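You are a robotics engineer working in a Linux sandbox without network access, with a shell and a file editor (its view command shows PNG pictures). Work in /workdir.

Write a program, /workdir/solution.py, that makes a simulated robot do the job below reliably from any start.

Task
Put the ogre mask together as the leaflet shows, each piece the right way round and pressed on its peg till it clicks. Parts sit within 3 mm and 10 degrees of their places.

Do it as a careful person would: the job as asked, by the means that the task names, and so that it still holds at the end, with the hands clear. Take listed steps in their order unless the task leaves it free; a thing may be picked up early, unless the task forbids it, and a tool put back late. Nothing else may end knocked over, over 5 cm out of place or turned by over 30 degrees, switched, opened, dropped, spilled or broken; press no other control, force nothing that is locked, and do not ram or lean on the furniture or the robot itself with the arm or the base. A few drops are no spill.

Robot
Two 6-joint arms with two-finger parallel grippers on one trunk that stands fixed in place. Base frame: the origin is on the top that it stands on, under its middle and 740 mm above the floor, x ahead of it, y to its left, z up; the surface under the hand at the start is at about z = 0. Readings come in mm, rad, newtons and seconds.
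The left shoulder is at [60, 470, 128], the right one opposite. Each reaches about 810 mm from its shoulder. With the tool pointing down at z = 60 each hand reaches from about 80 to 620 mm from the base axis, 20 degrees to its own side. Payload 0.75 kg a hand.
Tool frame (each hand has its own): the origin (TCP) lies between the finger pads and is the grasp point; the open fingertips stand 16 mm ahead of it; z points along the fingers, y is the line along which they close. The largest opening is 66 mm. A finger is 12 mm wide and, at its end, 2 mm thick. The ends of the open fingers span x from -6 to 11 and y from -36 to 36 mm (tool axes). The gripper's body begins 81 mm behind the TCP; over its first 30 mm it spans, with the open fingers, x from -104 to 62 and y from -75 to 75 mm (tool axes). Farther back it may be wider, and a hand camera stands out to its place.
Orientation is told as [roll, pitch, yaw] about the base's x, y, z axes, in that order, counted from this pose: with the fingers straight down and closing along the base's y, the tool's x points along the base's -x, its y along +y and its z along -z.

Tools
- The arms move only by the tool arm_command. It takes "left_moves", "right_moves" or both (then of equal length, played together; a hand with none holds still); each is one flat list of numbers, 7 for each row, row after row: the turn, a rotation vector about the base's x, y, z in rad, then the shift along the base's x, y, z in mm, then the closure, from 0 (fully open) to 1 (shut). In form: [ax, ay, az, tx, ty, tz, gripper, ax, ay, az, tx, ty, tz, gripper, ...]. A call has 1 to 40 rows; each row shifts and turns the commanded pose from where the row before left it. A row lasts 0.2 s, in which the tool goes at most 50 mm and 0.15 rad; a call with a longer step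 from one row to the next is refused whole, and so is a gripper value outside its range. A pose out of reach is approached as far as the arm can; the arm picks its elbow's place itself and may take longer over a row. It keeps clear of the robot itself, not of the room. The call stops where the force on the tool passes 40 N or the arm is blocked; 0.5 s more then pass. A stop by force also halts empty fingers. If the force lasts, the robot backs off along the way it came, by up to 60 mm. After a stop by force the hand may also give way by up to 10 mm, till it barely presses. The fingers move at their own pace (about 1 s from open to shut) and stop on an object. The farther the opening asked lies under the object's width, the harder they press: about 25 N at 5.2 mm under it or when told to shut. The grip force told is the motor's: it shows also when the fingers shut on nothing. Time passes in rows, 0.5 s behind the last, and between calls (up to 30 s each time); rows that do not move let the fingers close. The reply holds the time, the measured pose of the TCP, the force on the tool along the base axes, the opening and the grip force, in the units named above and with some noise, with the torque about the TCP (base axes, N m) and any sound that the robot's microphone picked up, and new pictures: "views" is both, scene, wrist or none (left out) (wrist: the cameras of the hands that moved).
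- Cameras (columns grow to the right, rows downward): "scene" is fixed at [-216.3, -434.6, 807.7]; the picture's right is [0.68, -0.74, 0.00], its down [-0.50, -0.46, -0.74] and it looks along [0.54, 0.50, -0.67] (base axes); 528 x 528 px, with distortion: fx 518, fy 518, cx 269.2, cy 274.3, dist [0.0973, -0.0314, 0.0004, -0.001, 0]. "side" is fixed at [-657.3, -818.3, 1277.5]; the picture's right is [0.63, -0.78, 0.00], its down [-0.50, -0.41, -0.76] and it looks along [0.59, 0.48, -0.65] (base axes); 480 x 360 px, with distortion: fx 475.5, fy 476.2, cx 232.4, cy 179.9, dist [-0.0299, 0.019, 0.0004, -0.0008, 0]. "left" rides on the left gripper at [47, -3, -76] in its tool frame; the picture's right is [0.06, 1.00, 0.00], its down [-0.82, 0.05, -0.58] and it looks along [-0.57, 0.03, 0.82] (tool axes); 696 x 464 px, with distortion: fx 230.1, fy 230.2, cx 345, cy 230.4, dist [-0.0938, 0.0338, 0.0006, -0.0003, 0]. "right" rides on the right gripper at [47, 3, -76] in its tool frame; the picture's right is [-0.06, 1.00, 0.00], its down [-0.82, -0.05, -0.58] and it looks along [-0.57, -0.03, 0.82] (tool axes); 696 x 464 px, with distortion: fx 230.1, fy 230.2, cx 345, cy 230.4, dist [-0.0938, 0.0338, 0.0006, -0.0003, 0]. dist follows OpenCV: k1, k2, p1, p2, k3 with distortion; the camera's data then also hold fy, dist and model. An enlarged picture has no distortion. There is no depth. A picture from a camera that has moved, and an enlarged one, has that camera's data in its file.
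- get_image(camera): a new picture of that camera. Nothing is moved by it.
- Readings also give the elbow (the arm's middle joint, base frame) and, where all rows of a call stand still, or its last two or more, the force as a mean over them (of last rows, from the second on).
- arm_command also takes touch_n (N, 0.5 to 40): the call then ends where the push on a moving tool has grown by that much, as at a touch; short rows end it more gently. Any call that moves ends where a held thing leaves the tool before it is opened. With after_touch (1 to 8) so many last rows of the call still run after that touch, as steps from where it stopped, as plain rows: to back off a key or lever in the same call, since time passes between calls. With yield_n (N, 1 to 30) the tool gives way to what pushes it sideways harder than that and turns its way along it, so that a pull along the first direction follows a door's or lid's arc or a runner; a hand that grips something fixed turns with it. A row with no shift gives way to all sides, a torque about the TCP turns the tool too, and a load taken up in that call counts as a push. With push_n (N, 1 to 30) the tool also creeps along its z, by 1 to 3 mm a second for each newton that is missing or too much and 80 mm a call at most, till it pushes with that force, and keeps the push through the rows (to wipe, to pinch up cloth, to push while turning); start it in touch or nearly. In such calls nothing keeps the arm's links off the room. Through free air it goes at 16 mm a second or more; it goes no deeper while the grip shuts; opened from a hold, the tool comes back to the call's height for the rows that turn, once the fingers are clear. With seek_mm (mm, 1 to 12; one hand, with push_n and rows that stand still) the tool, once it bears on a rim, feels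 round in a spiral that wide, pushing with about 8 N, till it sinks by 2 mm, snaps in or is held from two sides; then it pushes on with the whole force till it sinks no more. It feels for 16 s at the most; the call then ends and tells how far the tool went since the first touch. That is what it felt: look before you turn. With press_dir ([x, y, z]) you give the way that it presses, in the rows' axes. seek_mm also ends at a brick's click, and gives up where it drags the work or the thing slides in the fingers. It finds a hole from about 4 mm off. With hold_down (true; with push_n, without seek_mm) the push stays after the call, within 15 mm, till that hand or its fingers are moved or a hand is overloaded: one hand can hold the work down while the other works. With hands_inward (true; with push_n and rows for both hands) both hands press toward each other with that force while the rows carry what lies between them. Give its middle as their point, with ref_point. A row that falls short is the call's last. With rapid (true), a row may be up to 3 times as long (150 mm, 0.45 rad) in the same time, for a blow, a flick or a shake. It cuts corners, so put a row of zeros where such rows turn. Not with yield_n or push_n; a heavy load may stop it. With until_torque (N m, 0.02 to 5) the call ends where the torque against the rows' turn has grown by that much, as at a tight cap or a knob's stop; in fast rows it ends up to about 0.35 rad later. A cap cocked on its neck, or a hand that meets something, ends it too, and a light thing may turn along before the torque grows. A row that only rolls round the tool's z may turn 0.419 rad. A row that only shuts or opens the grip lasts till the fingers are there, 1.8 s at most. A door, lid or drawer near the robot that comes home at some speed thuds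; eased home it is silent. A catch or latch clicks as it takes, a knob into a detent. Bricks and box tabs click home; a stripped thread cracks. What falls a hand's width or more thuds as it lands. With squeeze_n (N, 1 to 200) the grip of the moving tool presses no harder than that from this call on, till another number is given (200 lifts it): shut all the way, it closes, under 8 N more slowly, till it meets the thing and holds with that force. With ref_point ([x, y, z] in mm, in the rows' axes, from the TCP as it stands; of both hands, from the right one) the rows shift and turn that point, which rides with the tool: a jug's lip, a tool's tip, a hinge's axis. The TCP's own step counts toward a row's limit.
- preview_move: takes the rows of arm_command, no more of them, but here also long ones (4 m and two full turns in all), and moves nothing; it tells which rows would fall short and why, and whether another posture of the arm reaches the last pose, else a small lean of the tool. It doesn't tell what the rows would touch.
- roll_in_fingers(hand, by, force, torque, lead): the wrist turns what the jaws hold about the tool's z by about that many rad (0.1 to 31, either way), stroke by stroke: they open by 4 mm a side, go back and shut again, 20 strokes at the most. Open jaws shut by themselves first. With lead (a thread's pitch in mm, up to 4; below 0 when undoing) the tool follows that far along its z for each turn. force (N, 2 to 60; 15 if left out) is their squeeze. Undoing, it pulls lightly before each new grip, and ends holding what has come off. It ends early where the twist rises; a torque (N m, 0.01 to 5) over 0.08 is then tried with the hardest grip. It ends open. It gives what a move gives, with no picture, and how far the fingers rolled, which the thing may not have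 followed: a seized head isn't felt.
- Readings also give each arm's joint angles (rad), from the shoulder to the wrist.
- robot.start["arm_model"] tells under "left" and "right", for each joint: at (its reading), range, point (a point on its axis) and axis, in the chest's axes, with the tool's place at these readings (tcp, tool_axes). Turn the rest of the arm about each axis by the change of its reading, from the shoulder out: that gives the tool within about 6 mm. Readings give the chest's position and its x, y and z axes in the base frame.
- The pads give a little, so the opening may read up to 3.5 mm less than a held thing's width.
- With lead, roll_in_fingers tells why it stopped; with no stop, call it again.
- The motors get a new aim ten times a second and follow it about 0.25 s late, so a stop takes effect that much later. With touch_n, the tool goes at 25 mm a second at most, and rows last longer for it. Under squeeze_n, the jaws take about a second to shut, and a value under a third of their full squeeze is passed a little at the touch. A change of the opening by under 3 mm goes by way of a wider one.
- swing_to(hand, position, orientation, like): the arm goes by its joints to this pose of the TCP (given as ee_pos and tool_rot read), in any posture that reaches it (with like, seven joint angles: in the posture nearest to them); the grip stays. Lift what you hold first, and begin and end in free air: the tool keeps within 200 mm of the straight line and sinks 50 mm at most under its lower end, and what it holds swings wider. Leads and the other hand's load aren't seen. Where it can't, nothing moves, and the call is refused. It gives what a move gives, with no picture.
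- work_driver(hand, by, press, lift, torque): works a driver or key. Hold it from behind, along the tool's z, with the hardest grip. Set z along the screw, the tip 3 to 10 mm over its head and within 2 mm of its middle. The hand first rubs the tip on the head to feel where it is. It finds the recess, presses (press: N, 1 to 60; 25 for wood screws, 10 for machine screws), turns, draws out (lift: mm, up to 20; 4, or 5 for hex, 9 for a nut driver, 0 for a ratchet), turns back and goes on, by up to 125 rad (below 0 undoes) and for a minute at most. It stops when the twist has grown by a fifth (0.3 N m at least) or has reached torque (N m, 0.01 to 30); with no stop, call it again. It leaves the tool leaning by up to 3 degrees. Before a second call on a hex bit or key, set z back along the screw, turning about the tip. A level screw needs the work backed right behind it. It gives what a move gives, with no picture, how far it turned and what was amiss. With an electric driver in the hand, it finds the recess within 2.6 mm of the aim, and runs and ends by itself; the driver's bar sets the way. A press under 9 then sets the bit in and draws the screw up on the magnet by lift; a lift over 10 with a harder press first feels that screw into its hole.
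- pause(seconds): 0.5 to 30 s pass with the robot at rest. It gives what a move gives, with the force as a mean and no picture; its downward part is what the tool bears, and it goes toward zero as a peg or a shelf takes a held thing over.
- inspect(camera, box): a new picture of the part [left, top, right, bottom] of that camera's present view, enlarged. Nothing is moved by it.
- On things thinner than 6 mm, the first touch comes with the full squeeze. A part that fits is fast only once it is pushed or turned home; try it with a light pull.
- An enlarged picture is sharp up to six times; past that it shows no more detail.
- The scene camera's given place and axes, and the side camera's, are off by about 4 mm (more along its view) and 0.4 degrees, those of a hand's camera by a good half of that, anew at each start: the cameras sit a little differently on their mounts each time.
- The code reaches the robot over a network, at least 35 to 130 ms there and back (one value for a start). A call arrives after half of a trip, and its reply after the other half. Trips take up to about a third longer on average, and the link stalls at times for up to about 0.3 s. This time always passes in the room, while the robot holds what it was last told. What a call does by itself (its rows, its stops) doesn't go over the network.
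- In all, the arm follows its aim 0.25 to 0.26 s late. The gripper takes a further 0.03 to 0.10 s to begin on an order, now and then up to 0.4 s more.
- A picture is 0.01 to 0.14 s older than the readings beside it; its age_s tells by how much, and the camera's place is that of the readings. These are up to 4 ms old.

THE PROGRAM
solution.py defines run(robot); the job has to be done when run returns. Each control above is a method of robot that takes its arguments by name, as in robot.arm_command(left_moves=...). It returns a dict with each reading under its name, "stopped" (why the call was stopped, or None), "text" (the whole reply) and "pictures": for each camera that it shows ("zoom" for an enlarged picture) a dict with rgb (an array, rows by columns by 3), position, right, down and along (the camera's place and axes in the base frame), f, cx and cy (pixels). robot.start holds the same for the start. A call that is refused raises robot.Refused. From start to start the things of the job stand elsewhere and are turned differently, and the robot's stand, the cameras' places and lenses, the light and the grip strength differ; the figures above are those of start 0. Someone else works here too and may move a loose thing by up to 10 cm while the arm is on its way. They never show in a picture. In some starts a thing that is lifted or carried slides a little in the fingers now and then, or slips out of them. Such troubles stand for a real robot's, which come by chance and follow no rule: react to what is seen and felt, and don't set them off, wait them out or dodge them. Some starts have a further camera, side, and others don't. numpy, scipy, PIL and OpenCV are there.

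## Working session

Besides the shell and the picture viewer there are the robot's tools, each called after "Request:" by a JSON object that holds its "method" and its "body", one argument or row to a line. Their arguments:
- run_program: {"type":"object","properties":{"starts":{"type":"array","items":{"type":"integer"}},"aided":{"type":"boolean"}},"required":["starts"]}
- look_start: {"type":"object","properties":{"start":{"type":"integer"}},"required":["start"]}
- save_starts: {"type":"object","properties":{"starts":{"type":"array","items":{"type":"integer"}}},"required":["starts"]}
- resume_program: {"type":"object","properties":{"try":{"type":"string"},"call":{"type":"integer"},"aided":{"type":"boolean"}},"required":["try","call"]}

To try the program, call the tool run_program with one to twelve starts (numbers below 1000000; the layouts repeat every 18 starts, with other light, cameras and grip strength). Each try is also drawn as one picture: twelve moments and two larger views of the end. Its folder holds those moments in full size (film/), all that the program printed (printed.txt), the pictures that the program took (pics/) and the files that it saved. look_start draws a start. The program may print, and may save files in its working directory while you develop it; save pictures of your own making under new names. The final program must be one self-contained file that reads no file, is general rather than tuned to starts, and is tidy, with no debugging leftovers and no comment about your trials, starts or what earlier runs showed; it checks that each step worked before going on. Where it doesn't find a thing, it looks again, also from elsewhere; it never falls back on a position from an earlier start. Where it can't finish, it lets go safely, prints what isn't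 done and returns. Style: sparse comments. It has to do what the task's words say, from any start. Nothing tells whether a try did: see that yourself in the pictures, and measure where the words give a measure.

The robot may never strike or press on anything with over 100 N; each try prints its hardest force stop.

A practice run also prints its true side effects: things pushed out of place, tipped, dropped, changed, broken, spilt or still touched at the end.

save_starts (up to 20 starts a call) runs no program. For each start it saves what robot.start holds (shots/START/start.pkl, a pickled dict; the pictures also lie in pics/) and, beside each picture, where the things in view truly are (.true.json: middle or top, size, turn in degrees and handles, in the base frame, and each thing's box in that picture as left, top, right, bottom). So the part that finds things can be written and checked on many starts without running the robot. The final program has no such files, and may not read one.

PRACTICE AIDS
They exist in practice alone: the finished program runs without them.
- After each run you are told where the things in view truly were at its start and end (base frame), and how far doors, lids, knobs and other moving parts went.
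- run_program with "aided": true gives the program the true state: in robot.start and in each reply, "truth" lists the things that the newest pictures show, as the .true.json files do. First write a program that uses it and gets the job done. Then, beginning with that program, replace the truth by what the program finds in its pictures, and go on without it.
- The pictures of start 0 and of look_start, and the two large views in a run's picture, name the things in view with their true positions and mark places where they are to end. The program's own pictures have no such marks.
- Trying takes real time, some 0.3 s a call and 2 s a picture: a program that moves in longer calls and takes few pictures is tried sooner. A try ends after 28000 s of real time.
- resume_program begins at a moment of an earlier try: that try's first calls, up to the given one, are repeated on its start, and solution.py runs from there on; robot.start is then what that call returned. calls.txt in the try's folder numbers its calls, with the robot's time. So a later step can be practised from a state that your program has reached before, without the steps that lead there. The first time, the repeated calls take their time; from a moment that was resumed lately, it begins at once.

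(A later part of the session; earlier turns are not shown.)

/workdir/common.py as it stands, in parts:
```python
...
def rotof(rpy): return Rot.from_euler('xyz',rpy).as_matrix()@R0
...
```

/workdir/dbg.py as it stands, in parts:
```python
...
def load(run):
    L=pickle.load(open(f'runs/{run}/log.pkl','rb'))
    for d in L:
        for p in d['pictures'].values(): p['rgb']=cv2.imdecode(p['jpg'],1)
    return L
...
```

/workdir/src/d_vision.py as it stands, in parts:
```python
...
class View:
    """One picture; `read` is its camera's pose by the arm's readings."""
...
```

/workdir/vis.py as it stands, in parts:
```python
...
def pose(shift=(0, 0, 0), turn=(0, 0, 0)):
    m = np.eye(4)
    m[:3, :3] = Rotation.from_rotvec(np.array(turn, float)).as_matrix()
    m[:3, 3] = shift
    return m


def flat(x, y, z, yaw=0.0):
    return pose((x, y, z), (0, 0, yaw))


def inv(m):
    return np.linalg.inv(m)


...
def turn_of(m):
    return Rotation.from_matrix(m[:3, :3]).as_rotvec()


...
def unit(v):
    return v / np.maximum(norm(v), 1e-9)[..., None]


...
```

```bash
cd /workdir && cat src/c_parts.py src/d_vision.py
```

```text
# Each piece has its origin under its socket and lies as on the mask.
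PIECES = {
    'nose': Model(ORANGE, whole(path(0, 29.3, 5.5, 29.2, 8, 26.6, 9.7, 21, 10.1, 13.6, 11.6, 7.4, 14.6, 2.8, 18, -0.3,
                                     20.5, -4.4, 21.5, -9.5, 20.3, -14.2, 17, -18.3, 11, -21.5, 5, -22.5, 0, -22.6)),
                  15, 30, 12,
                  [(BLACK, spiral(12, -10.5, 62, 6.8, 0.8, 660), 0.8),
                   (BLACK, path(-6, 14.8, 0, 16.9, 6, 14.8), 0.6), (BLACK, path(-6, 9.9, 0, 11.9, 6, 9.9), 0.6)],
                  ridge=path(-14, 30, -8, 30, 30, 19)),
    'eye': Model(WHITE, oval(0, 0, 15, n=48), 11, 19, 15, [(GOLD, oval(0, 0, 7.55), 0), (BLACK, oval(0, 0, 4.95), 0)]),
    'diadem': Model(GOLD, whole(path(0, 33.4, 8, 26.5, 16, 20, 19.5, 17.6, 24, 16.4, 29, 17.1, 33, 17, 37, 14.5, 41, 11,
                                     45, 9.2, 50, 8.8, 53.5, 5.5, 56, 0, 57, -6, 56.6, -10, 54.5, -11.7, 0, -11.7)),
                    12, 15, 3,
                    [(RED, leaf(0, 13.8, 0, 27.6, 3.4), 0), (RED, leaf(16.2, -3.7, 19.5, 12.7, 4.1), 0),
                     (GREEN, leaf(27.7, -3.6, 32.2, 10.5, 3.7), 0), (RED, leaf(38.8, -3.6, 44.5, 8, 3.2), 0),
                     (BLACK, path(-53, -6.2, 53, -6.2), 0.45)]),
    'eyebrow': Model(BLACK, whole(path(0, 9.4, 7, 8.9, 14, 6.8, 20, 3.2, 24, -1.5, 25.4, -6, 24.6, -8.8, 22.5, -9.5,
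                                       18, -8.6, 10, -6.8, 0, -6)),
                     11.5, 15, 4,
                     [(WHITE, path(2.9 + 3.05 * i, 4.75 - 0.62 * i, 1.05 + 3.05 * i, -4 - 0.36 * i), 0.4)
                      for i in range(7)]),
    'mouth': Model(PINK, whole(path(0, 11.5, 12, 11.4, 20, 11.8, 27, 13.5, 31, 14.6, 34, 13.8, 36.3, 10, 36.5, 5.5,
                                    34.5, -0.5, 30.5, -6.5, 25, -11.3, 19, -14, 12, -14.8, 0, -14.8)),
                   11.5, 15, 4,
                   [(BLACK, whole(path(0, 3.7, 3.5, 6.3, 25, 6.6, 31.2, 13.6, 30.2, 4, 27.6, -4.2, 25.4, -7.3, 21.4, -7.4,
                                       20, -6, 17, -7.4, 4, -7.6, 0, -6)), 0),
                    (WHITE, path(30.5, 12, 29.5, 4, 27, -4, 25, -6.6, 21.8, -6.7, 21, -4.5, 23.5, 1, 27.5, 7), 0)]
                   + [(WHITE, oval(x, 0, 3, 5.5, 8), 0) for x in (3.2, 9.5, 15.7)]),
    'moustache': Model(BROWN, whole(path(0, 7.8, 8, 8.4, 18, 8, 28, 6.2, 36, 4.4, 42, 5, 46, 8.3, 49.5, 11.8, 52, 12.4,
                                         53.8, 9, 53.8, 4.5, 51.2, -0.8, 46.2, -6, 40.2, -9.8, 32, -11.9, 23, -12.3,
                                         13, -11.3, 6, -9.8, 0, -9.4)),
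                       11.5, 15, 4,
                       [(GOLD, path(2, 6.6, 12, 5.9, 24, 3.7, 33, 1.6, 38, 1.4, 43, 2.8, 47, 5.3, 50.3, 7.6), 0.55),
                        (GOLD, path(2, 2.6, 12, 2, 24, 0.4, 33, -0.8, 38, -0.7, 43, 1.3, 47, 4.5), 0.55),
                        (GOLD, path(2, -1.4, 12, -2.2, 24, -3.5, 32, -3.8, 38, -2.8, 43, 0), 0.55),
                        (GOLD, path(2, -5.4, 12, -6.3, 24, -7, 31, -6.6, 37, -4.8, 43, -1.2, 47, 3.3), 0.55)]),
    'ear ornament': Model(GREEN, whole(path(0, 36, 5, 28.5, 9, 21.5, 11.7, 14.5, 12.8, 7, 12.9, 0, 12.8, -7,
                                            11.7, -14.5, 9, -21.5, 5, -28.5, 0, -36)),
                          16.5, 20, 4,
                          [(GOLD, leaf(0, 9.2, 0, 30.8, 5.4), 0), (GOLD, leaf(0, -9.2, 0, -30.8, 5.4), 0),
                           (GOLD, oval(0, 0, 7.1), 0), (RED, oval(0, 0, 3.6), 0)]),
    'jewel': Model(BLUE, oval(0, 0, 10, n=48), 9, 16, 10),
}


# ---------------------------------------------------------------- vision

class View:
    """One picture; `read` is its camera's pose by the arm's readings."""

    def __init__(self, picture):
        self.rgb = np.asarray(picture['rgb'], np.float32)
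        self.f, self.fy = picture['f'], picture.get('fy', picture['f'])
        self.centre = np.array([picture['cx'], picture['cy']])
        self.dist = picture.get('dist', np.zeros(5))
        axes = np.array([picture['right'], picture['down'], picture['along']]).T
        self.read = pose(picture['position'], Rotation.from_matrix(axes).as_rotvec())
        self.size = np.array(self.rgb.shape[1::-1])

    def pixel(self, points):
        """Where points given in the camera's frame show."""
        xy = np.clip(points[..., :2] / np.maximum(points[..., 2:], 1e-3), -3, 3)
        x, y = xy[..., 0], xy[..., 1]
        r2 = x * x + y * y
        k1, k2, p1, p2 = self.dist[:4]
        gain = 1 + k1 * r2 + k2 * r2 * r2
        u = x * gain + 2 * p1 * x * y + p2 * (r2 + 2 * x * x)
        v = y * gain + p1 * (r2 + 2 * y * y) + 2 * p2 * x * y
        return np.stack([u * self.f, v * self.fy], -1) + self.centre

    def shows(self, uv, margin=1):
        return ((uv >= margin) & (uv <= self.size - 1 - margin)).all(-1)

    def blank(self):
        return np.zeros(self.rgb.shape[:2], np.uint8)

    def cover(self, image, points):
        """Marks the convex hull of points given in the camera's frame."""
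        points = points[points[:, 2] > 5]
        if len(points) > 2:
            fill(image, cv2.convexHull(self.pixel(points).astype(np.float32))[:, 0], 255)

    def cover_piece(self, image, model, place):
        rings = self.pixel(carry(place, model.rings()))
        for ring in [rings[0] + (rings[1] - rings[0]) * t for t in np.linspace(0, 1, 8)] + list(rings[2:]):
            fill(image, ring, 255)

    def rectify(self, plane, xs, ys):
        """The picture on a grid of a plane whose pose in the camera's frame is given."""
        x, y = np.meshgrid(xs, ys)
        uv = self.pixel(carry(plane, np.dstack([x, y, 0 * x])))
        return lookup(self.rgb, uv), uv


def silhouette(model, view, place):
    """The points of a body that bound its image, and the ways outward from them."""
    rings = model.rings()
    eye = inv(place)[:3, 3]
    tangent = np.c_[model.outward[:, ::-1] * (-1, 1), np.zeros(len(model.rim))]
    outward = unit(np.cross(tangent, eye - rings[1]))
    points = rings[np.argmax((rings * outward).sum(-1), 0), np.arange(len(model.rim))]
    body = view.blank()
    view.cover_piece(body, model, place)
    free = lookup(body, view.pixel(carry(place, points + 1.0 * outward))[None])[0] < 128
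    return points[free], outward[free]


def find_edges(model, view, place, hidden, step, reach):
    """Looks for the model's edges along their normals. Gives the model's points, their
    normals, where they were seen, how well they matched, and how many were looked for."""
    half = 5
    offsets = np.arange(-half - reach, half + reach + 1)[:, None] * step
    middle = slice(reach, reach + 2 * half + 1)
    xy = model.edges[:, None, :2] + offsets * model.edges[:, None, 2:]
    lines, wanted = np.zeros((0, len(offsets), 3)), np.zeros((0, 2 * half + 1, 3))
    if len(xy):
        wanted = model.paint(xy[:, middle], 0.8 * step)
        core = model.surface(xy[:, middle])
        way = (core[:, half + 2] - core[:, half - 2]) / (4 * step)
        way[:, 2] = np.clip(way[:, 2], -1, 1)
        lines = core[:, half, None] + offsets * way[:, None]
    if model is not MASK:
        points, outward = silhouette(model, view, place)
        lines = np.vstack([lines, points[:, None] + offsets * outward[:, None]])
        blend = np.clip(0.5 + offsets[middle] / (2.5 * step), 0, 1)
        border = blend * np.array(WOOD) + (1 - blend) * np.array(model.colour)
        wanted = np.vstack([wanted, np.repeat(border[None], len(points), 0)])
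    seen = carry(place, lines)
    uv = view.pixel(seen)
    usable = view.shows(uv[:, middle]).all(1) & (lookup(hidden, uv[:, middle]).max(1) == 0)
    wanted = wanted - wanted.mean(1, keepdims=True)
    contrast = norm(wanted.reshape(len(wanted), -1))
    usable &= contrast > 25
    if usable.sum() < 6:
        return None
    lines, uv, wanted, contrast = lines[usable], uv[usable], wanted[usable], contrast[usable]
    blur = 0.6 * step * view.f / np.median(seen[usable, half + reach, 2])
    values = lookup(cv2.GaussianBlur(view.rgb, (0, 0), max(blur, 0.3)), uv)
    windows = np.lib.stride_tricks.sliding_window_view(values, 2 * half + 1, 1)
    windows = windows - windows.mean(-1, keepdims=True)
    product = np.einsum('nscw,nwc->ns', windows, wanted) / contrast[:, None]
    match = product / np.sqrt((windows ** 2).sum((-1, -2)) + 150)
    shifts = np.arange(-reach, reach + 1)
    score = product * np.abs(match) * (1 - 0.3 * (shifts / reach) ** 2)
    best, rows = score.argmax(1), np.arange(len(score))
    inner = np.clip(best, 1, 2 * reach - 1)
    a, b, c = (product[rows, inner + i] for i in (-1, 0, 1))
    shift = (shifts[inner] + np.clip(0.5 * (a - c) / np.minimum(a - 2 * b + c, -1e-6), -1, 1)) * step
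    quality = np.where(best == inner, np.clip((match[rows, best] - 0.45) / 0.3, 0, 1), 0)
    points = lines[:, half + reach]
    normals = (lines[:, -1] - points) / offsets[-1]
    return points, normals, carry(place, points + shift[:, None] * normals), quality


class Fit:
    """A model's pose in the camera's frame (`place`), the share of its visible edges
    that agree with it, and how firmly the picture fixes it (`firmness`, 6 x 6)."""

    def __init__(self, place, share=0.0, count=0, firmness=None):
        self.place, self.share, self.count = place, share, count
        self.firmness = np.zeros((6, 6)) if firmness is None else firmness


def fit_model(model, view, guess, hidden, slack, steps, prior=None):
    """Refines a pose. `slack` is how far it may be off along and about the model's axes."""
    prior = guess if prior is None else prior
    result = Fit(guess)
    stiffness = np.diag(1 / np.array(slack, float) ** 2)
    place = guess
    for step, reach in steps:
        found = find_edges(model, view, place, hidden, step, reach)
        if found is None:
            return Fit(guess)
        points, normals, seen, quality = found
        tangents = np.cross(normals, (0, 0, 1))
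        planes = unit(np.cross(seen, tangents @ place[:3, :3].T))
        for tolerance in np.array([4, 3, 2, 1.5, 1, 1]) * step:
            across = planes @ place[:3, :3]
            error = (carry(place, points) * planes).sum(1)
            slope = np.hstack([across, np.cross(points, across)])
            weight = quality / (1 + (error / tolerance) ** 2) ** 2 / (3 * step) ** 2
            firmness = slope.T @ (slope * weight[:, None])
            drift = inv(prior) @ place
            pull = slope.T @ (weight * error) + stiffness @ np.r_[drift[:3, 3], turn_of(drift)]
            change = -np.linalg.solve(firmness + stiffness, pull)
            place = place @ pose(change[:3], change[3:])
        agree = quality * (abs(error) < 1.5 * step)
        result = Fit(place, agree.mean(), agree.sum(), firmness)
    return result


class Plan:
    """A picture laid flat on a level plane, in colours scaled to those of the models.
    `eye` is the camera's pose; `box` is (x0, x1, y0, y1); `cell` is the grid's step."""

    def __init__(self, view, eye, hidden, box, z, cell):
        self.eye, self.z, self.cell = eye, z, cell
        self.corner = np.array([box[0], box[2]], float)
        xs, ys = np.arange(box[0], box[1], cell / 2), np.arange(box[2], box[3], cell / 2)
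        rgb, uv = view.rectify(inv(eye) @ flat(-cell / 4, -cell / 4, z), xs, ys)
        size = len(xs) // 2, len(ys) // 2
        shrink = lambda image: cv2.resize(image[:2 * size[1], :2 * size[0]], size, interpolation=cv2.INTER_AREA)
        self.known = shrink((view.shows(uv) & (lookup(hidden, uv) == 0)).astype(np.float32)) > 0.99
        rgb = shrink(rgb) + 1
        ratio = np.log(rgb / wood_colour(view, hidden))
        light = ratio.mean(-1)
        wood = (self.known & (norm(ratio - light[..., None]) < 0.13) & (abs(light) < 0.7)).astype(np.float32)
        spread = lambda image: cv2.GaussianBlur(image, (0, 0), 20 / cell)
        local = np.exp(spread(ratio * wood[..., None]) / (spread(wood) + 0.01)[..., None])
        self.rgb = (np.exp(ratio) / local * WOOD).astype(np.float32)
        self.wood = wood > 0
        self.excess = np.where(self.known[..., None], tone(self.rgb) - tone(WOOD), 0).astype(np.float32)

    def picture_of(self, model, at, yaw):
        """How a model standing at `at` would differ from the bare table, and its outskirts."""
        n = int((model.radius + 12) / self.cell)
        grid = np.dstack(np.meshgrid(*[np.arange(-n, n + 1.0) * self.cell] * 2))
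        lean = (at - self.eye[:2, 3]) / (self.eye[2, 3] - self.z)
        back = flat(0, 0, 0, yaw)[:2, :2]
        image = np.zeros(grid.shape[:2] + (3,), np.float32) + tone(WOOD)
        if model is MASK:
            return tone(MASK.paint(grid @ back, 1.0) + 0.0) - tone(WOOD), norm(grid) < model.radius + 5
        body = np.zeros(grid.shape[:2], bool)
        for z in np.linspace(0, (model.wall + model.top) / 2, 5):
            xy = (grid - lean * (z - self.z)) @ back
            inside = lookup(model.depth, model.texel(xy)) > 0
            image[inside] = tone(0.7 * np.array(model.colour))
            body |= inside
        image[inside] = tone(model.paint(xy, 0.5 * self.cell))[inside]
        outskirts = cv2.distanceTransform(np.uint8(~body), cv2.DIST_L2, 3) * self.cell < 6
        return cv2.GaussianBlur(image, (0, 0), 0.6) - tone(WOOD), outskirts

    def match(self, model, at, reach, yaws):
        """The best (score, x, y, yaw) near `at`; the score is the share of the picture explained."""
        n = int((model.radius + 12) / self.cell)
        k = int(reach / self.cell)
        centre = np.round((at - self.corner) / self.cell)
        patch = cv2.warpAffine(self.excess, np.c_[np.eye(2), n + k - centre], (2 * (n + k) + 1,) * 2)
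        power = (patch ** 2).sum(-1)
        best = (-1.0, *at, 0.0)
        for yaw in yaws:
            image, outskirts = self.picture_of(model, at, yaw)
            image = np.float32(image * outskirts[..., None])
            shared = cv2.matchTemplate(patch, image, cv2.TM_CCORR)
            own = (image ** 2).sum()
            there = cv2.matchTemplate(power, np.float32(outskirts), cv2.TM_CCORR)
            gain = np.clip(shared / own, 0.75, 1.3)
            _, score, _, spot = cv2.minMaxLoc((2 * gain * shared - gain ** 2 * own) / np.maximum(there, 0.3 * own))
            if score > best[0]:
                best = (score, *(self.corner + (centre + spot - k) * self.cell), yaw)
        return best

    def spots(self, model, most):
        """Places where the model's colour stands out from its surroundings."""
        colour = tone(model.colour) - tone(WOOD)
        near = np.exp(-((self.excess - colour) ** 2).sum(-1) / (0.5 * colour @ colour))
        size = max(5.0, 0.7 * model.depth.max()) / self.cell
        value = cv2.GaussianBlur(near, (0, 0), size) - cv2.GaussianBlur(near, (0, 0), 2.5 * size)
        found = []
        while len(found) < most:
            _, peak, _, spot = cv2.minMaxLoc(value)
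            if peak < 0.04:
                break
            found.append(self.corner + np.array(spot) * self.cell)
            cv2.circle(value, spot, int(max(20, 0.6 * model.radius) / self.cell), 0, -1)
        return found


def tone(rgb):
    """Colour on a scale in which shade counts for less than hue."""
    value = np.log(np.asarray(rgb, np.float32) + 25)
    return value - 0.6 * value.mean(-1, keepdims=True)


def wood_colour(view, hidden):
    """The table's colour: the commonest tan in the picture."""
    rgb = view.rgb[::4, ::4][hidden[::4, ::4] == 0] + 1
    warmth, tint = np.log(rgb[:, 0] / rgb[:, 2]), np.log(rgb[:, 1] ** 2 / rgb[:, 0] / rgb[:, 2])
    tan = rgb[(warmth > 0.2) & (warmth < 1) & (tint > 0.07) & (tint < 0.5) & (rgb[:, 1] > 55)]
    return np.median(tan, 0) if len(tan) > 50 else np.array(WOOD, float)


def turns_of(name):
    """The angle after which a piece looks the same; 0 for a round one."""
    return {'eye': 0, 'jewel': 0, 'ear ornament': np.pi}.get(name, 2 * np.pi)


def find_pieces(plan, name, most=4):
    """The (score, x, y, yaw) of likely pieces of one kind, the best first."""
    model, found = PIECES[name], []
    for spot in plan.spots(model, most):
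        _, x, y, yaw = plan.match(model, spot, 0.6 * model.radius + 4, np.arange(0, turns_of(name) or 0.1, np.pi / 12))
        yaws = [yaw + d + flip for d in np.linspace(-0.13, 0.13, 5) for flip in (0, np.pi)] if turns_of(name) else [0]
        found.append(plan.match(model, np.array([x, y]), 10, yaws))
    found.sort(reverse=True)
    return [f for i, f in enumerate(found) if all(np.hypot(f[1] - g[1], f[2] - g[2]) > 22 for g in found[:i])]


def finger_cover(view, grip, width):
    """The pixels that the fingers may hide; `grip` is the grip's pose in the camera's frame."""
    hidden = view.blank()
    for side in (1, -1):
        for section in ([(-5.5, 5.5, 0, 2.2), (-9, 9, 50, 36)], [(-12, 30, 42, 90), (-12, 30, 72, 90)]):
            corners = [(x, side * (width / 2 + y), z) for x0, x1, z, thick in section
                       for x in (x0, x1) for y in (-0.3, thick)]
            view.cover(hidden, carry(grip, corners))
    return hidden
```

```bash
cd /workdir && cat common.py dbg.py build.sh t1.py t4.py e2.py
```

```text
import numpy as np, cv2, pickle
from scipy.spatial.transform import Rotation as Rot
R0=np.diag([-1.,1.,-1.])
def rotof(rpy): return Rot.from_euler('xyz',rpy).as_matrix()@R0
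class Rig:
    def __init__(s,robot):
        s.r=robot; s.last=robot.start; s.log=[]
        s.cmd={h:[np.array(s.last[h+'_ee_pos']),rotof(s.last[h+'_tool_rot'])] for h in('left','right')}
        s.g={'left':0,'right':0}
    def keep(s,tag,r):
        d={k:v for k,v in r.items() if k!='pictures'}
        d['pictures']={c:{**{a:b for a,b in p.items() if a!='rgb'},'jpg':cv2.imencode('.jpg',p['rgb'],[1,96])[1]} for c,p in r.get('pictures',{}).items()}
        d['tag']=tag; d['cmd']={h:[a.copy() for a in v] for h,v in s.cmd.items()}
        s.log.append(d); return r
    def go(s,h,p,R,tag='',step=35,hold=2,**kw):
        p=np.array(p,float); dp=p-s.cmd[h][0]; dr=Rot.from_matrix(R@s.cmd[h][1].T).as_rotvec()
        n=int(max(1,np.ceil(np.linalg.norm(dp)/step),np.ceil(np.linalg.norm(dr)/0.13)))
        rows=[*(dr/n),*(dp/n),s.g[h]]*n+[0,0,0,0,0,0,s.g[h]]*hold
        r=s.r.arm_command(**{h+'_moves':[float(x) for x in rows]},**kw); s.cmd[h]=[p,R]; s.last=r
        if r['stopped']: print(tag,'STOP',r['stopped'])
        if r['stopped'] or 'out of reach' in r['text']:
            print(tag,'rebase',[l for l in r['text'].split('\n') if 'reach' in l]); s.cmd[h]=[np.array(r[h+'_ee_pos']),rotof(r[h+'_tool_rot'])]
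        return s.keep(tag,r)
    def zoom(s,h,box,tag=''):
        return s.keep(tag,s.r.inspect(camera=h,box=[int(b) for b in box]))
    def save(s): pickle.dump(s.log,open('log.pkl','wb'))
def ori(yaw,pitch=0,roll=0):
    return (Rot.from_euler('z',yaw,degrees=True)*Rot.from_euler('xy',[roll,pitch],degrees=True)).as_matrix()@R0
def proj(p,P):
    d=np.array(P,float)-p['position']; z=d@p['along']; x,y=d@p['right']/z,d@p['down']/z
    k=p.get('dist',[0,0]); r2=x*x+y*y; g=1+k[0]*r2+k[1]*r2*r2
    return np.array([p['cx']+p['f']*x*g,p['cy']+p['f']*y*g])
from vis import *
import pickle
def load(run):
    L=pickle.load(open(f'runs/{run}/log.pkl','rb'))
    for d in L:
        for p in d['pictures'].values(): p['rgb']=cv2.imdecode(p['jpg'],1)
    return L
def overlay(view,model,place,im=None,col=(0,255,255)):
    im=np.clip(view.rgb,0,255).astype(np.uint8).copy() if im is None else im
    P=[model.surface(model.edges[None,:,:2])[0]] if len(model.edges) else []
    if model is not MASK: P.append(silhouette(model,view,place)[0])
    for u in view.pixel(carry(place,np.vstack(P))):
        if view.shows(u): cv2.circle(im,tuple(np.round(u*16).astype(int)),18,col,-1,cv2.LINE_AA,4)
    return im
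def sheet(I,n,name='a',w=None):
    if w: I=[cv2.resize(i,(w,w*460//696),interpolation=cv2.INTER_AREA) for i in I]
    else: I=[i[:460] for i in I]
    I=I+[I[0]*0]*(-len(I)%n)
    cv2.imwrite(f'/workdir/v/{name}.png',np.vstack([np.hstack(I[r:r+n]) for r in range(0,len(I),n)])[...,::-1])
np.set_printoptions(precision=2,suppress=True,linewidth=170)
cd /workdir; cat src/[a-d]_*.py > vis.py
from dbg import *
import time
L=load('005_start10'); Z=[d['pictures']['zoom'] for d in L if d['tag'].endswith('z')]; W=[d['pictures']['right'] for d in L if d['tag'][0]=='m' and not d['tag'].endswith('z')]
poses=pickle.load(open('poses3.pkl','rb')); I=[]
PEGS=[np.array(p)*(s,1,1) for p in FLAT_PEGS+[EYE_PEG] for s in (1,-1)]
def hid(v,place):
    h=v.blank()
    for p in PEGS:
        o=oval(0,0,5.2,n=12) if abs(p[0])==EYE_PEG[0] else oblong(0,0,7.1,3.5)
        v.cover(h,carry(place,np.vstack([np.c_[o,0*o[:,0]],np.c_[o*.8,0*o[:,0]+8]])+p))
    return h
rng=np.random.default_rng(0)
for z,w,(R,t) in zip(Z,W,poses):
    C=np.eye(4); C[:3,:3]=R; C[:3,3]=t+[0,4.8,0]; true=inv(C)
    out=[]
    for p in (z,w):
        v=View(p); g=true@pose(rng.normal(0,1.5,3),rng.normal(0,.02,3)); t0=time.time()
        f=fit_model(MASK,v,g,v.blank(),[8,8,8,.1,.1,.1],[(1.2,6),(.8,4)])
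        f=fit_model(MASK,v,f.place,hid(v,f.place),[8,8,8,.1,.1,.1],[(.5,3),(.3,3)])
        d=inv(true)@f.place; out.append(f'{d[:3,3]} {np.degrees(turn_of(d))} {f.share:.2f} {f.count:.0f}')
        if p is z: I.append(overlay(v,MASK,f.place))
    print(*out,round(time.time()-t0,2))
sheet([I[i] for i in (2,9,13,17)],2)
from dbg import *
from common import rotof
import json,glob,time
NM={'carved nose':'nose','round eye':'eye','gilt diadem':'diadem','fanged mouth':'mouth','brow jewel':'jewel'}
I=[];F=[]
for i in range(18):
    d=pickle.load(open(f'shots/{i}/start.pkl','rb')); h='left'; v=View(d['pictures'][h]); T=np.eye(4); T[:3,:3]=rotof(d[h+'_tool_rot']); T[:3,3]=d[h+'_ee_pos']
    G=inv(v.read)@T@pose((2.4,0,16),(0,np.pi,0)); hid=finger_cover(v,G,66)
    tr={(NM.get(t['name'],t['name']),*t['centre'][:2],t.get('yaw')) for f in glob.glob(f'shots/{i}/pics/*.true.json') for t in json.load(open(f))['things']}
    t0=time.time(); pl=Plan(v,v.read,hid,(0,720,-80,450),12,2.0); s=f'{i}: '
    for n in PIECES:
        for f in find_pieces(pl,n):
            t=min([t for t in tr if t[0]==n],key=lambda t:np.hypot(t[1]-f[1],t[2]-f[2])); e=np.hypot(t[1]-f[1],t[2]-f[2])
            if e<50: s+=f'{n[:4]} {f[0]:.2f} {e:.0f}mm '+(f'{np.degrees(wrap((f[3]-np.radians(t[3]))*2*np.pi/turns_of(n))*turns_of(n)/2/np.pi):.0f}d' if turns_of(n) else '')+'| '
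            elif f[0]>.35: s+=f'FALSE {n[:4]} {f[0]:.2f} {f[1]:.0f},{f[2]:.0f}| '
    print(s,round(time.time()-t0,1))
    I.append(np.clip(pl.rgb*(0.4+0.6*pl.known[...,None]),0,255).astype(np.uint8)[::-1].transpose(1,0,2)[::-1][:, :])
cv2.imwrite('v/a.png',np.vstack([np.hstack(I[r:r+6]) for r in range(0,18,6)])[...,::-1])
def run(robot):
    g=Rig(robot); g.keep('start',robot.start)
    def look(h,T,d,yaw,pitch,tag,w=150,wide=True):
        R=ori(yaw,pitch)
        al=R@np.array([-0.2,0,0.98])
        cam=T-al*d; p=cam-R@np.array([47,0,-76])
        r=g.go(h,p,R,tag,views='wrist')
        c=proj(r['pictures'][h],T); w=max(39,w*230/d)
        cx=np.clip(c[0],1.5*w,696-1.5*w); cy=np.clip(c[1],w,464-w)
        g.zoom(h,[cx-1.5*w,cy-w,cx+1.5*w,cy+w],tag+'z')
    g.go('right',[288,-200,260],ori(0),'s')
    r=g.go('right',[400,-250,230],ori(-10,-30),'leaf',views='wrist')
    c=proj(r['pictures']['right'],[510,-270,55]); print(c)
    g.zoom('right',[c[0]-120,c[1]-80,c[0]+120,c[1]+80],'leafz')
    g.zoom('right',[c[0]-75,c[1]-50,c[0]+75,c[1]+50],'leafz2')
    g.go('right',[250,-330,260],ori(0),'s')
    for k in (0.3,0.5,0.7,1.0,0):
        g.g['right']=k; g.go('right',[250,-330,260],ori(0),f'grip{k}',hold=6,views='wrist'); g.zoom('right',[225,100,465,260],f'grip{k}z')
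    for name,T,w in (('nose',(96,55,15),35),('mouth',(68,150,8),40),('mous',(206,320,8),55),('eye',(223,210,10),25),('brow',(279,106,8),30),('ear',(361,307,10),40),('jewel',(411,250,8),20),('diadem',(449,177,12),58)):
        T=np.array(T,float); b=np.degrees(np.arctan2(T[1]-470,T[0]-60))
        for i,(yaw,pitch) in enumerate(((0,11),(0,-40),(70,-25),(-70,-25),(90,11))):
            look('left',T,190,b+yaw,pitch,f'{name}{i}',w)
    g.save()
```

View /workdir/start0/pics/000_scene.png

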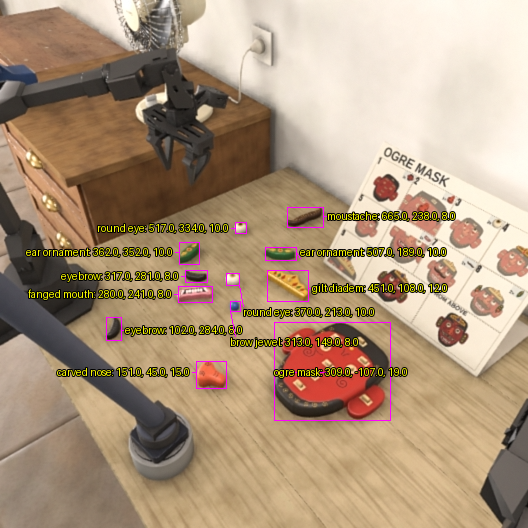

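```bash
cd /workdir && python3 -c "
import json,glob,pickle
import numpy as np
for i in range(18):
    tr={}
    for f in glob.glob(f'shots/{i}/pics/*.true.json'):
        for t in json.load(open(f))['things']: tr[(t['name'],tuple(t.get('centre',t.get('top',[0]))))]=t.get('yaw')
    print(i,' '.join(f'{k[0].split()[-1][:5]}({k[1][0]},{k[1][1]},{v})' for k,v in sorted(tr.items(),key=lambda x:x[0]) if 'tin' not in k[0]))
d=pickle.load(open('shots/0/start.pkl','rb'))
print(d.keys()); print(d['arm_model'])
print(open(glob.glob('shots/0/pics/*scene*.true.json')[0]).read()[:1500])
"
```

```text
0 jewel(313.0,149.0,-17.0) nose(151.0,45.0,-160.0) ornam(362.0,352.0,98.0) ornam(507.0,189.0,36.0) eyebr(102.0,284.0,-143.0) eyebr(317.0,281.0,120.0) mouth(280.0,241.0,141.0) diade(451.0,108.0,-90.0) moust(665.0,238.0,-15.0) mask(309.0,-107.0,-99.0) eye(370.0,213.0,22.0) eye(517.0,334.0,-64.0)
1 jewel(369.0,312.0,42.0) nose(319.0,33.0,-90.0) ornam(316.0,167.0,41.0) ornam(393.0,174.0,-107.0) eyebr(153.0,35.0,-86.0) eyebr(209.0,116.0,-169.0) mouth(275.0,257.0,-25.0) diade(445.0,58.0,45.0) leafl(583.0,-159.0,-99.0) moust(93.0,269.0,-149.0) mask(280.0,-110.0,-99.0) eye(95.0,5.0,-67.0) eye(111.0,86.0,-141.0)
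2 jewel(428.0,313.0,-178.0) nose(254.0,169.0,137.0) ornam(221.0,353.0,144.0) ornam(587.0,302.0,-158.0) eyebr(101.0,30.0,4.0) eyebr(295.0,267.0,100.0) mouth(100.0,291.0,8.0) diade(454.0,112.0,-93.0) leafl(596.0,-143.0,-99.0) moust(384.0,211.0,-106.0) mask(272.0,-91.0,-91.0) eye(109.0,160.0,-30.0) eye(497.0,210.0,62.0)
3 jewel(272.0,267.0,43.0) nose(287.0,99.0,-78.0) ornam(472.0,351.0,50.0) ornam(537.0,177.0,2.0) eyebr(179.0,293.0,166.0) eyebr(183.0,152.0,-82.0) mouth(281.0,191.0,43.0) diade(429.0,80.0,-85.0) leafl(583.0,-159.0,-99.0) moust(408.0,271.0,127.0) mask(235.0,-130.0,-95.0) eye(137.0,99.0,-122.0) eye(292.0,313.0,-12.0)
4 jewel(262.0,193.0,-134.0) nose(330.0,110.0,-110.0) ornam(464.0,133.0,-26.0) ornam(518.0,197.0,72.0) eyebr(114.0,151.0,-80.0) eyebr(216.0,300.0,140.0) mouth(97.0,300.0,140.0) diade(640.0,320.0,-36.0) leafl(597.0,-132.0,-101.0) moust(357.0,207.0,133.0) mask(308.0,-72.0,-107.0) eye(234.0,150.0,-152.0) eye(487.0,318.0,86.0)
5 jewel(599.0,222.0,68.0) nose(220.0,71.0,-115.0) ornam(108.0,288.0,90.0) ornam(365.0,336.0,-146.0) eyebr(196.0,322.0,112.0) eyebr(529.0,142.0,110.0) mouth(73.0,157.0,-117.0) diade(429.0,68.0,-100.0) leafl(583.0,-159.0,-99.0) moust(369.0,214.0,20.0) mask(275.0,-103.0,-110.0) eye(73.0,70.0,-167.0) eye(138.0,81.0,-141.0)
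6 jewel(329.0,241.0,-136.0) nose(580.0,238.0,-82.0) ornam(95.0,134.0,-81.0) ornam(407.0,289.0,18.0) eyebr(144.0,34.0,-161.0) eyebr(510.0,200.0,108.0) mouth(231.0,174.0,-163.0) diade(458.0,106.0,75.0) leafl(583.0,-159.0,-99.0) moust(355.0,157.0,-106.0) mask(270.0,-124.0,-111.0) eye(120.0,313.0,64.0) eye(204.0,250.0,173.0)
7 jewel(121.0,98.0,-85.0) nose(362.0,16.0,-96.0) ornam(381.0,219.0,-107.0) ornam(526.0,212.0,-100.0) eyebr(169.0,181.0,-7.0) eyebr(340.0,323.0,-145.0) mouth(171.0,292.0,-9.0) diade(437.0,106.0,-133.0) leafl(583.0,-159.0,-99.0) moust(292.0,142.0,20.0) mask(247.0,-144.0,-106.0) eye(135.0,31.0,117.0) eye(259.0,239.0,94.0)
8 jewel(377.0,258.0,85.0) nose(99.0,108.0,137.0) ornam(445.0,358.0,154.0) ornam(515.0,146.0,165.0) eyebr(248.0,35.0,-105.0) eyebr(288.0,309.0,154.0) mouth(125.0,259.0,12.0) diade(421.0,67.0,-104.0) leafl(579.0,-156.0,-97.0) moust(447.0,221.0,-135.0) mask(280.0,-110.0,-99.0) eye(119.0,-13.0,-91.0) eye(220.0,175.0,-172.0)
9 jewel(211.0,160.0,-43.0) nose(363.0,85.0,-99.0) ornam(217.0,364.0,-152.0) ornam(436.0,365.0,22.0) eyebr(156.0,229.0,-80.0) eyebr(194.0,78.0,-40.0) mouth(596.0,214.0,-145.0) diade(452.0,116.0,-94.0) leafl(619.0,-124.0,-99.0) moust(448.0,262.0,-134.0) mask(287.0,-114.0,-83.0) eye(127.0,44.0,-70.0) eye(324.0,182.0,-46.0)
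10 jewel(411.0,250.0,-17.0) nose(96.0,55.0,-114.0) ornam(361.0,307.0,-114.0) ornam(454.0,351.0,137.0) eyebr(279.0,106.0,-116.0) eyebr(315.0,205.0,-121.0) mouth(68.0,150.0,-50.0) diade(449.0,177.0,18.0) leafl(601.0,-142.0,-103.0) moust(206.0,320.0,61.0) mask(286.0,-77.0,-98.0) eye(223.0,210.0,-172.0) eye(351.0,137.0,-26.0)
11 jewel(235.0,259.0,111.0) nose(445.0,54.0,-135.0) ornam(254.0,353.0,67.0) ornam(370.0,197.0,-105.0) eyebr(237.0,170.0,175.0) eyebr(282.0,224.0,-41.0) mouth(463.0,340.0,102.0) diade(543.0,165.0,-144.0) leafl(583.0,-159.0,-99.0) moust(47.0,188.0,-9.0) mask(255.0,-143.0,-84.0) eye(158.0,96.0,-6.0) eye(308.0,287.0,108.0)
12 jewel(242.0,331.0,-77.0) nose(362.0,190.0,67.0) ornam(381.0,329.0,53.0) ornam(478.0,251.0,-136.0) eyebr(169.0,93.0,-17.0) eyebr(460.0,189.0,-56.0) mouth(48.0,137.0,-154.0) diade(400.0,66.0,-61.0) leafl(583.0,-159.0,-99.0) moust(237.0,154.0,84.0) mask(274.0,-128.0,-89.0) eye(163.0,257.0,-80.0) eye(290.0,264.0,-10.0)
13 jewel(313.0,325.0,-20.0) nose(328.0,50.0,-99.0) ornam(386.0,346.0,31.0) ornam(512.0,133.0,-106.0) eyebr(100.0,4.0,163.0) eyebr(226.0,193.0,162.0) mouth(150.0,265.0,-128.0) diade(412.0,72.0,-98.0) leafl(583.0,-159.0,-99.0) moust(333.0,160.0,-99.0) mask(244.0,-142.0,-104.0) eye(375.0,247.0,-76.0) eye(481.0,226.0,-9.0)
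14 jewel(230.0,174.0,137.0) nose(427.0,49.0,-121.0) fan(608.0,667.0,-99.0) dial(539.0,679.0,None) vanes(567.0,674.0,None) ornam(348.0,290.0,85.0) ornam(573.0,206.0,-11.0) eyebr(72.0,32.0,-54.0) eyebr(179.0,136.0,-141.0) mouth(170.0,310.0,143.0) diade(421.0,187.0,143.0) leafl(583.0,-159.0,-99.0) moust(495.0,287.0,-138.0) mask(276.0,-107.0,-110.0) eye(339.0,143.0,-31.0) eye(510.0,134.0,-97.0)
15 jewel(253.0,227.0,-48.0) nose(405.0,354.0,-6.0) ornam(456.0,217.0,-83.0) ornam(560.0,198.0,-28.0) eyebr(165.0,248.0,-156.0) eyebr(517.0,348.0,-136.0) mouth(294.0,387.0,67.0) diade(429.0,91.0,-89.0) leafl(619.0,-124.0,-99.0) moust(365.0,299.0,139.0) mask(282.0,-88.0,-119.0) eye(168.0,116.0,91.0) eye(331.0,143.0,-178.0)
16 jewel(582.0,198.0,56.0) nose(328.0,50.0,-99.0) ornam(214.0,182.0,63.0) ornam(428.0,326.0,10.0) eyebr(177.0,301.0,-37.0) eyebr(469.0,169.0,58.0) mouth(320.0,356.0,-67.0) diade(414.0,71.0,-99.0) leafl(583.0,-159.0,-99.0) moust(329.0,201.0,-111.0) mask(268.0,-118.0,-89.0) eye(122.0,100.0,-4.0) eye(438.0,227.0,-18.0)
17 jewel(345.0,194.0,128.0) nose(362.0,120.0,-125.0) ornam(436.0,175.0,120.0) ornam(493.0,264.0,135.0) eyebr(146.0,129.0,-101.0) eyebr(477.0,368.0,-46.0) mouth(140.0,39.0,-38.0) diade(548.0,172.0,-139.0) leafl(619.0,-124.0,-99.0) moust(599.0,346.0,121.0) mask(305.0,-94.0,-108.0) eye(160.0,325.0,-117.0) eye(242.0,282.0,110.0)
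dict_keys(['stopped', 'text', 'clock', 'left_ee_pos', 'left_tool_rot', 'left_ft_force', 'left_wrist_torque', 'left_grip_width', 'left_gripper_force', 'left_joint angles', 'left_elbow', 'right_ee_pos', 'right_tool_rot', 'right_ft_force', 'right_wrist_torque', 'right_grip_width', 'right_gripper_force', 'right_joint angles', 'right_elbow', 'chest position', 'chest axes', 'pictures', 'arm_model'])
{'left': {'at': [0.65031, -0.11537, 0.0, 1.51215, 0.00017, 1.75894, 0.64787], 'range': [[-3.05433, 3.05433], [-1.81514, 1.22173], [0.0, 0.0], [0.03491, 3.10669], [-3.05433, 3.05433], [-1.8326, 2.19911], [-3.05433, 3.05433]], 'point': [[60.0, 470.0, -48.0], [60.0, 470.0, 0.0], [60.0, 470.0, 0.0], [79.6, 455.1, 304.9], [236.4, 335.9, 339.5], [314.7, 276.2, 356.9], [313.6, 277.1, 252.1]], 'axis': [[0.0, 0.0, -1.0], [0.6054, 0.7959, 0.0], [0.0, 0.0, 0.0], [0.6054, 0.7959, 0.0], [-0.7839, 0.5962, -0.1732], [0.6054, 0.7959, -0.0001], [0.0112, -0.0084, 0.9999]], 'slides': [False, False, False, False, False, False, False], 'tcp': [312.6, 277.9, 157.1], 'tool_axes': [[-0.9999, 0.0016, 0.0104], [0.0017, 1.0, 0.0084], [-0.0104, 0.0084, -0.9999]]}, 'right': {'at': [0.00175, -0.0665, 0.0, 1.73137, 0.00175, 1.49592, -0.00454], 'range': [[-3.05433, 3.05433], [-1.81514, 1.22173], [0.0, 0.0], [0.03491, 3.10669], [-3.05433, 3.05433], [-1.8326, 2.19911], [-3.05433, 3.05433]], 'point': [[60.0, -470.0, -48.0], [60.0, -470.0, 0.0], [60.0, -470.0, 0.0], [99.5, -469.9, 303.3], [298.6, -469.6, 284.5], [398.2, -469.4, 275.1], [396.2, -469.2, 170.4]], 'axis': [[0.0, 0.0, 1.0], [-0.0018, 1.0, 0.0], [0.0, 0.0, 0.0], [-0.0018, 1.0, 0.0], [0.9956, 0.0018, -0.094], [-0.0016, 1.0, 0.0018], [-0.0194, 0.0018, -0.9998]], 'slides': [False, False, False, False, False, False, False], 'tcp': [394.4, -469.0, 75.4], 'tool_axes':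 [[-0.9998, -0.0054, 0.0185], [-0.0054, 1.0, 0.0019], [-0.0186, 0.0018, -0.9998]]}}
{"time_s": 0.0, "things": [{"name": "ogre mask", "centre": [309.0, -107.0, 19.0], "size": [222.0, 222.0, 38.0], "yaw": -99.0, "tilt": 0, "foot_top_z": [0.0, 38.0], "box": [274, 322, 390, 420]}, {"name": "carved nose", "centre": [151.0, 45.0, 15.0], "size": [43.0, 52.0, 30.0], "yaw": -160.0, "tilt": 0, "foot_top_z": [0.0, 30.0], "box": [196, 361, 226, 388]}, {"name": "round eye", "centre": [370.0, 213.0, 10.0], "size": [30.0, 30.0, 19.0], "yaw": 22.0, "tilt": 0, "foot_top_z": [0.0, 19.0], "box": [226, 273, 239, 285]}, {"name": "round eye", "centre": [517.0, 334.0, 10.0], "size": [30.0, 30.0, 19.0], "yaw": -64.0, "tilt": 0, "foot_top_z": [0.0, 19.0], "box": [235, 222, 246, 233]}, {"name": "gilt diadem", "centre": [451.0, 108.0, 12.0], "size": [114.0, 45.0, 23.0], "yaw": -90.0, "tilt": 0, "foot_top_z": [0.0, 23.0], "box": [267, 270, 308, 301]}, {"name": "eyebrow", "centre": [102.0, 284.0, 8.0], "size": [51.0, 19.0, 15.0], "yaw": -143.0, "tilt": 0, "foot_top_z": [0.0, 15.0], "box": [106, 317, 121, 340]}, {"name": "eyebrow", "centre": [317.0, 281.0, 8.0], "size": [51.0, 19.0, 15.0], "yaw": 120.0, "tilt": 0, "foot_top_z": [0.0, 15.0], "box": [185, 270, 207, 282]}, {"name": "fanged mouth", "centre": [280.0, 241.0, 8.0], "size": [74.0, 29.0, 15.0], "yaw": 141.0, "tilt": 0, "foot_top_z": [0.0, 15.0], "box": [178, 286, 212, 302]}, {"name": "moustache", "centre": [665.0, 238.0, 8.0], "size": [108.0, 25.0, 15.0], "yaw": -15.0, "tilt": 0, "foot_top_z": [0.0, 15.0], "box": [287, 207, 323, 
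```

```bash
cd /workdir && cat > k1.py <<'EOF'
from dbg import *
from common import rotof
from scipy.optimize import least_squares
L=load('005_start10'); am=pickle.load(open('shots/10/start.pkl','rb'))['arm_model']['right']
def fk(am,q):
    M=np.eye(4)
    for j in range(7):
        if j==2: continue
        p=np.array(am['point'][j]); a=unit(np.array(am['axis'][j]))
        M=M@pose(p)@pose(turn=a*(q[j]-am['at'][j]))@pose(-p)
    T=pose(am['tcp'],Rotation.from_matrix(np.array(am['tool_axes']).T).as_rotvec())
    return pose((0,0,128))@M@T
def tool(d,h):
    T=np.eye(4); T[:3,:3]=rotof(d[h+'_tool_rot']); T[:3,3]=d[h+'_ee_pos']; return T
W=[d for d in L if d['tag'][0]=='m' and not d['tag'].endswith('z')]
poses=pickle.load(open('poses3.pkl','rb'))
MW=flat(286,-77,30,np.radians(-98))
for d,(R,t) in zip(W,poses):
    q=np.array(d['right_joint angles']); T=tool(d,'right'); e=inv(T)@fk(am,q)
    v=View(d['pictures']['right']); C=np.eye(4); C[:3,:3]=R; C[:3,3]=t+[0,4.8,0]
    m=v.read@inv(C)
    print(q,e[:3,3],np.degrees(turn_of(e)),'|',m[:3,3],np.degrees(turn_of(m@flat(0,0,0,np.radians(98)))), (inv(T)@v.read)[:3,3])
EOF
python3 k1.py; cat e1.py
```

```text
[0.98 0.45 0.   0.91 0.15 1.88 1.03] [-0.33  0.28  0.38] [-0.05  0.06  0.01] | [280.95 -77.48  30.5 ] [0.5  0.33 1.25] [ 46.76   2.   -76.  ]
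[1.01 0.49 0.   0.87 0.08 1.94 0.34] [-0.18  0.48 -0.56] [-0.06 -0.12 -0.  ] | [280.96 -78.5   30.69] [0.54 0.59 1.24] [ 47.26   2.13 -76.11]
[ 1.06  0.51  0.    0.84 -0.04  1.97 -0.34] [ 0.   -0.01  0.72] [-0.07  0.18  0.04] | [281.16 -79.59  30.41] [0.48 0.75 1.18] [ 47.86   2.51 -76.02]
[ 0.98  0.32  0.    1.17  0.02  1.7  -1.11] [0.28 0.22 0.06] [0.05 0.11 0.05] | [281.82 -79.29  30.23] [0.68 0.91 1.13] [ 47.63   3.25 -75.89]
[ 0.85 -0.15  0.    1.87  0.22  1.17 -0.62] [0.15 0.16 0.21] [-0.05  0.02  0.03] | [281.86 -77.9   30.25] [0.64 0.41 1.05] [ 47.63   2.43 -76.26]
[ 1.3  -0.14  0.    1.85 -0.25  1.18  0.84] [-0.03 -0.46 -0.05] [ 0.02 -0.05  0.1 ] | [281.57 -79.82  28.76] [0.   0.6  0.95] [ 47.06   2.   -76.38]
[ 1.42  0.33  0.    1.25 -0.36  1.63  1.74] [-0.04 -0.08  0.09] [ 0.01  0.03 -0.02] | [281.85 -79.3   28.71] [-0.41  0.87  0.9 ] [ 46.16   2.19 -76.09]
[ 1.12  0.4   0.    1.02 -0.03  1.72  2.16] [-0.19 -0.13  0.27] [-0.03 -0.04 -0.01] | [282.15 -77.52  30.  ] [0.04 0.46 1.17] [ 46.13   2.22 -76.21]
[ 1.17  0.85  0.    0.27 -0.14  2.18  2.4 ] [-0.34 -0.01  0.08] [-0.   -0.01  0.02] | [283.32 -78.11  29.82] [-0.08  0.66  1.39] [ 45.9    2.58 -75.93]
[0.89 0.28 0.   1.47 0.14 1.33 1.66] [ 0.04 -0.   -0.04] [ 0.06 -0.03 -0.02] | [282.18 -76.97  30.83] [ 0.34 -0.17  1.01] [ 46.41   2.48 -76.02]
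[0.79 0.48 0.   1.15 0.28 1.73 0.56] [0.31 0.26 0.2 ] [ 0.09  0.09 -0.07] | [281.38 -77.39  32.4 ] [1.02 0.23 1.04] [ 47.2    1.94 -76.22]
[1.   0.38 0.   1.32 0.04 1.46 0.22] [-0.2   0.32 -0.08] [-0.05  0.01  0.04] | [281.61 -79.23  31.17] [0.25 0.53 0.98] [ 47.47   2.17 -76.18]
[ 1.1   0.24  0.    1.51  0.06  1.58 -0.2 ] [-0.16  0.15 -0.3 ] [ 0.02 -0.12 -0.  ] | [282.13 -78.4   30.74] [0.55 0.96 0.96] [ 47.87   2.43 -75.97]
[0.96 0.26 0.   1.49 0.3  1.57 0.68] [-0.23 -0.11  0.21] [-0.03  0.01 -0.  ] | [281.72 -76.35  32.23] [0.75 0.4  0.97] [ 47.23   1.97 -75.97]
[0.75 0.2  0.   1.59 0.27 1.59 0.49] [0.15 0.15 0.12] [-0.03  0.01  0.  ] | [281.23 -75.72  33.1 ] [1.14 0.22 0.93] [ 47.23   1.83 -76.3 ]
[ 1.09  0.55  0.    1.    0.03  1.78 -0.38] [-0.29 -0.17 -0.74] [ 0.1  -0.14  0.05] | [282.72 -79.62  30.75] [0.41 0.79 1.04] [ 47.69   2.44 -75.98]
[ 0.76 -0.26  0.    2.14  0.18  1.06 -0.79] [ 0.13 -0.37  0.01] [-0.05  0.02  0.01] | [281.65 -77.33  31.37] [0.63 0.57 0.93] [ 47.76   2.49 -76.22]
[ 1.21 -0.29  0.    2.21 -0.23  0.84  0.36] [ 0.05  0.12 -0.04] [-0.02  0.07  0.03] | [282.73 -79.86  28.51] [-0.06  0.49  0.7 ] [ 47.42   2.07 -76.15]
def run(robot):
    g=Rig(robot); g.keep('start',robot.start)
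    M=np.array([286.,-77,30])
    def look(h,T,d,yaw,pitch,tag,w=150):
        R=ori(yaw,pitch)
        al=R@np.array([-0.62,0,0.78*1.0]); al=R@np.array([-0.28,0,0.96])
        cam=T-al*d; p=cam-R@np.array([47,0,-76])
        r=g.go(h,p,R,tag,views='wrist')
        print(tag,np.round(p),np.round(np.array(r[h+'_ee_pos'])-p,1),np.round(Rot.from_matrix(rotof(r[h+'_tool_rot'])@R.T).as_rotvec(degrees=True),1),r[h+'_ft_force'])
        c=proj(r['pictures'][h],T); w=w*230/d
        cx=np.clip(c[0],1.5*w,696-1.5*w); cy=np.clip(c[1],w,464-w)
        g.zoom(h,[cx-1.5*w,cy-w,cx+1.5*w,cy+w],tag+'z')
    for i,(dx,dy,d,yaw,pitch) in enumerate([(0,0,300,0,10),(0,0,280,40,10),(0,0,280,80,10),(0,0,280,120,0),(0,0,280,80,-20),(0,0,280,30,-20),(0,0,280,-20,-20),(0,0,280,-60,0),(0,0,280,-90,-20),
        (50,0,200,-60,0),(50,0,200,0,10),(50,50,200,30,-10),(-50,0,200,60,0),(-50,0,200,0,10),(0,-70,200,0,10),(0,70,200,70,0),(0,-70,200,70,-25),(0,0,220,40,-35)]):
        look('right',M+[dx,dy,0],d,yaw,pitch,f'm{i}',w=125 if d>250 else 70)
    g.go('right',[286,-77,120],ori(0),'s')
    for i,d in enumerate([(0,0,0),(1,0,0),(1,0,0),(1,0,0),(1,0,0),(1,0,0),(1,0,0),(-1,0,0),(-1,0,0),(-1,0,0),(-1,0,0),(-1,0,0),(-1,0,0),(-1,0,0),(-1,0,0)]+[(0,1,0)]*6+[(0,-1,0)]*8+[(0,0,1)]*6+[(0,0,-1)]*8):
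        r=g.go('right',g.cmd['right'][0]+d,ori(0),'st',hold=0)
        print(g.cmd['right'][0],r['right_ee_pos'],r['right_tool_rot'],r['right_ft_force'],r['clock'])
    g.go('right',[250,-300,220],ori(0),'s')
    g.save()
```

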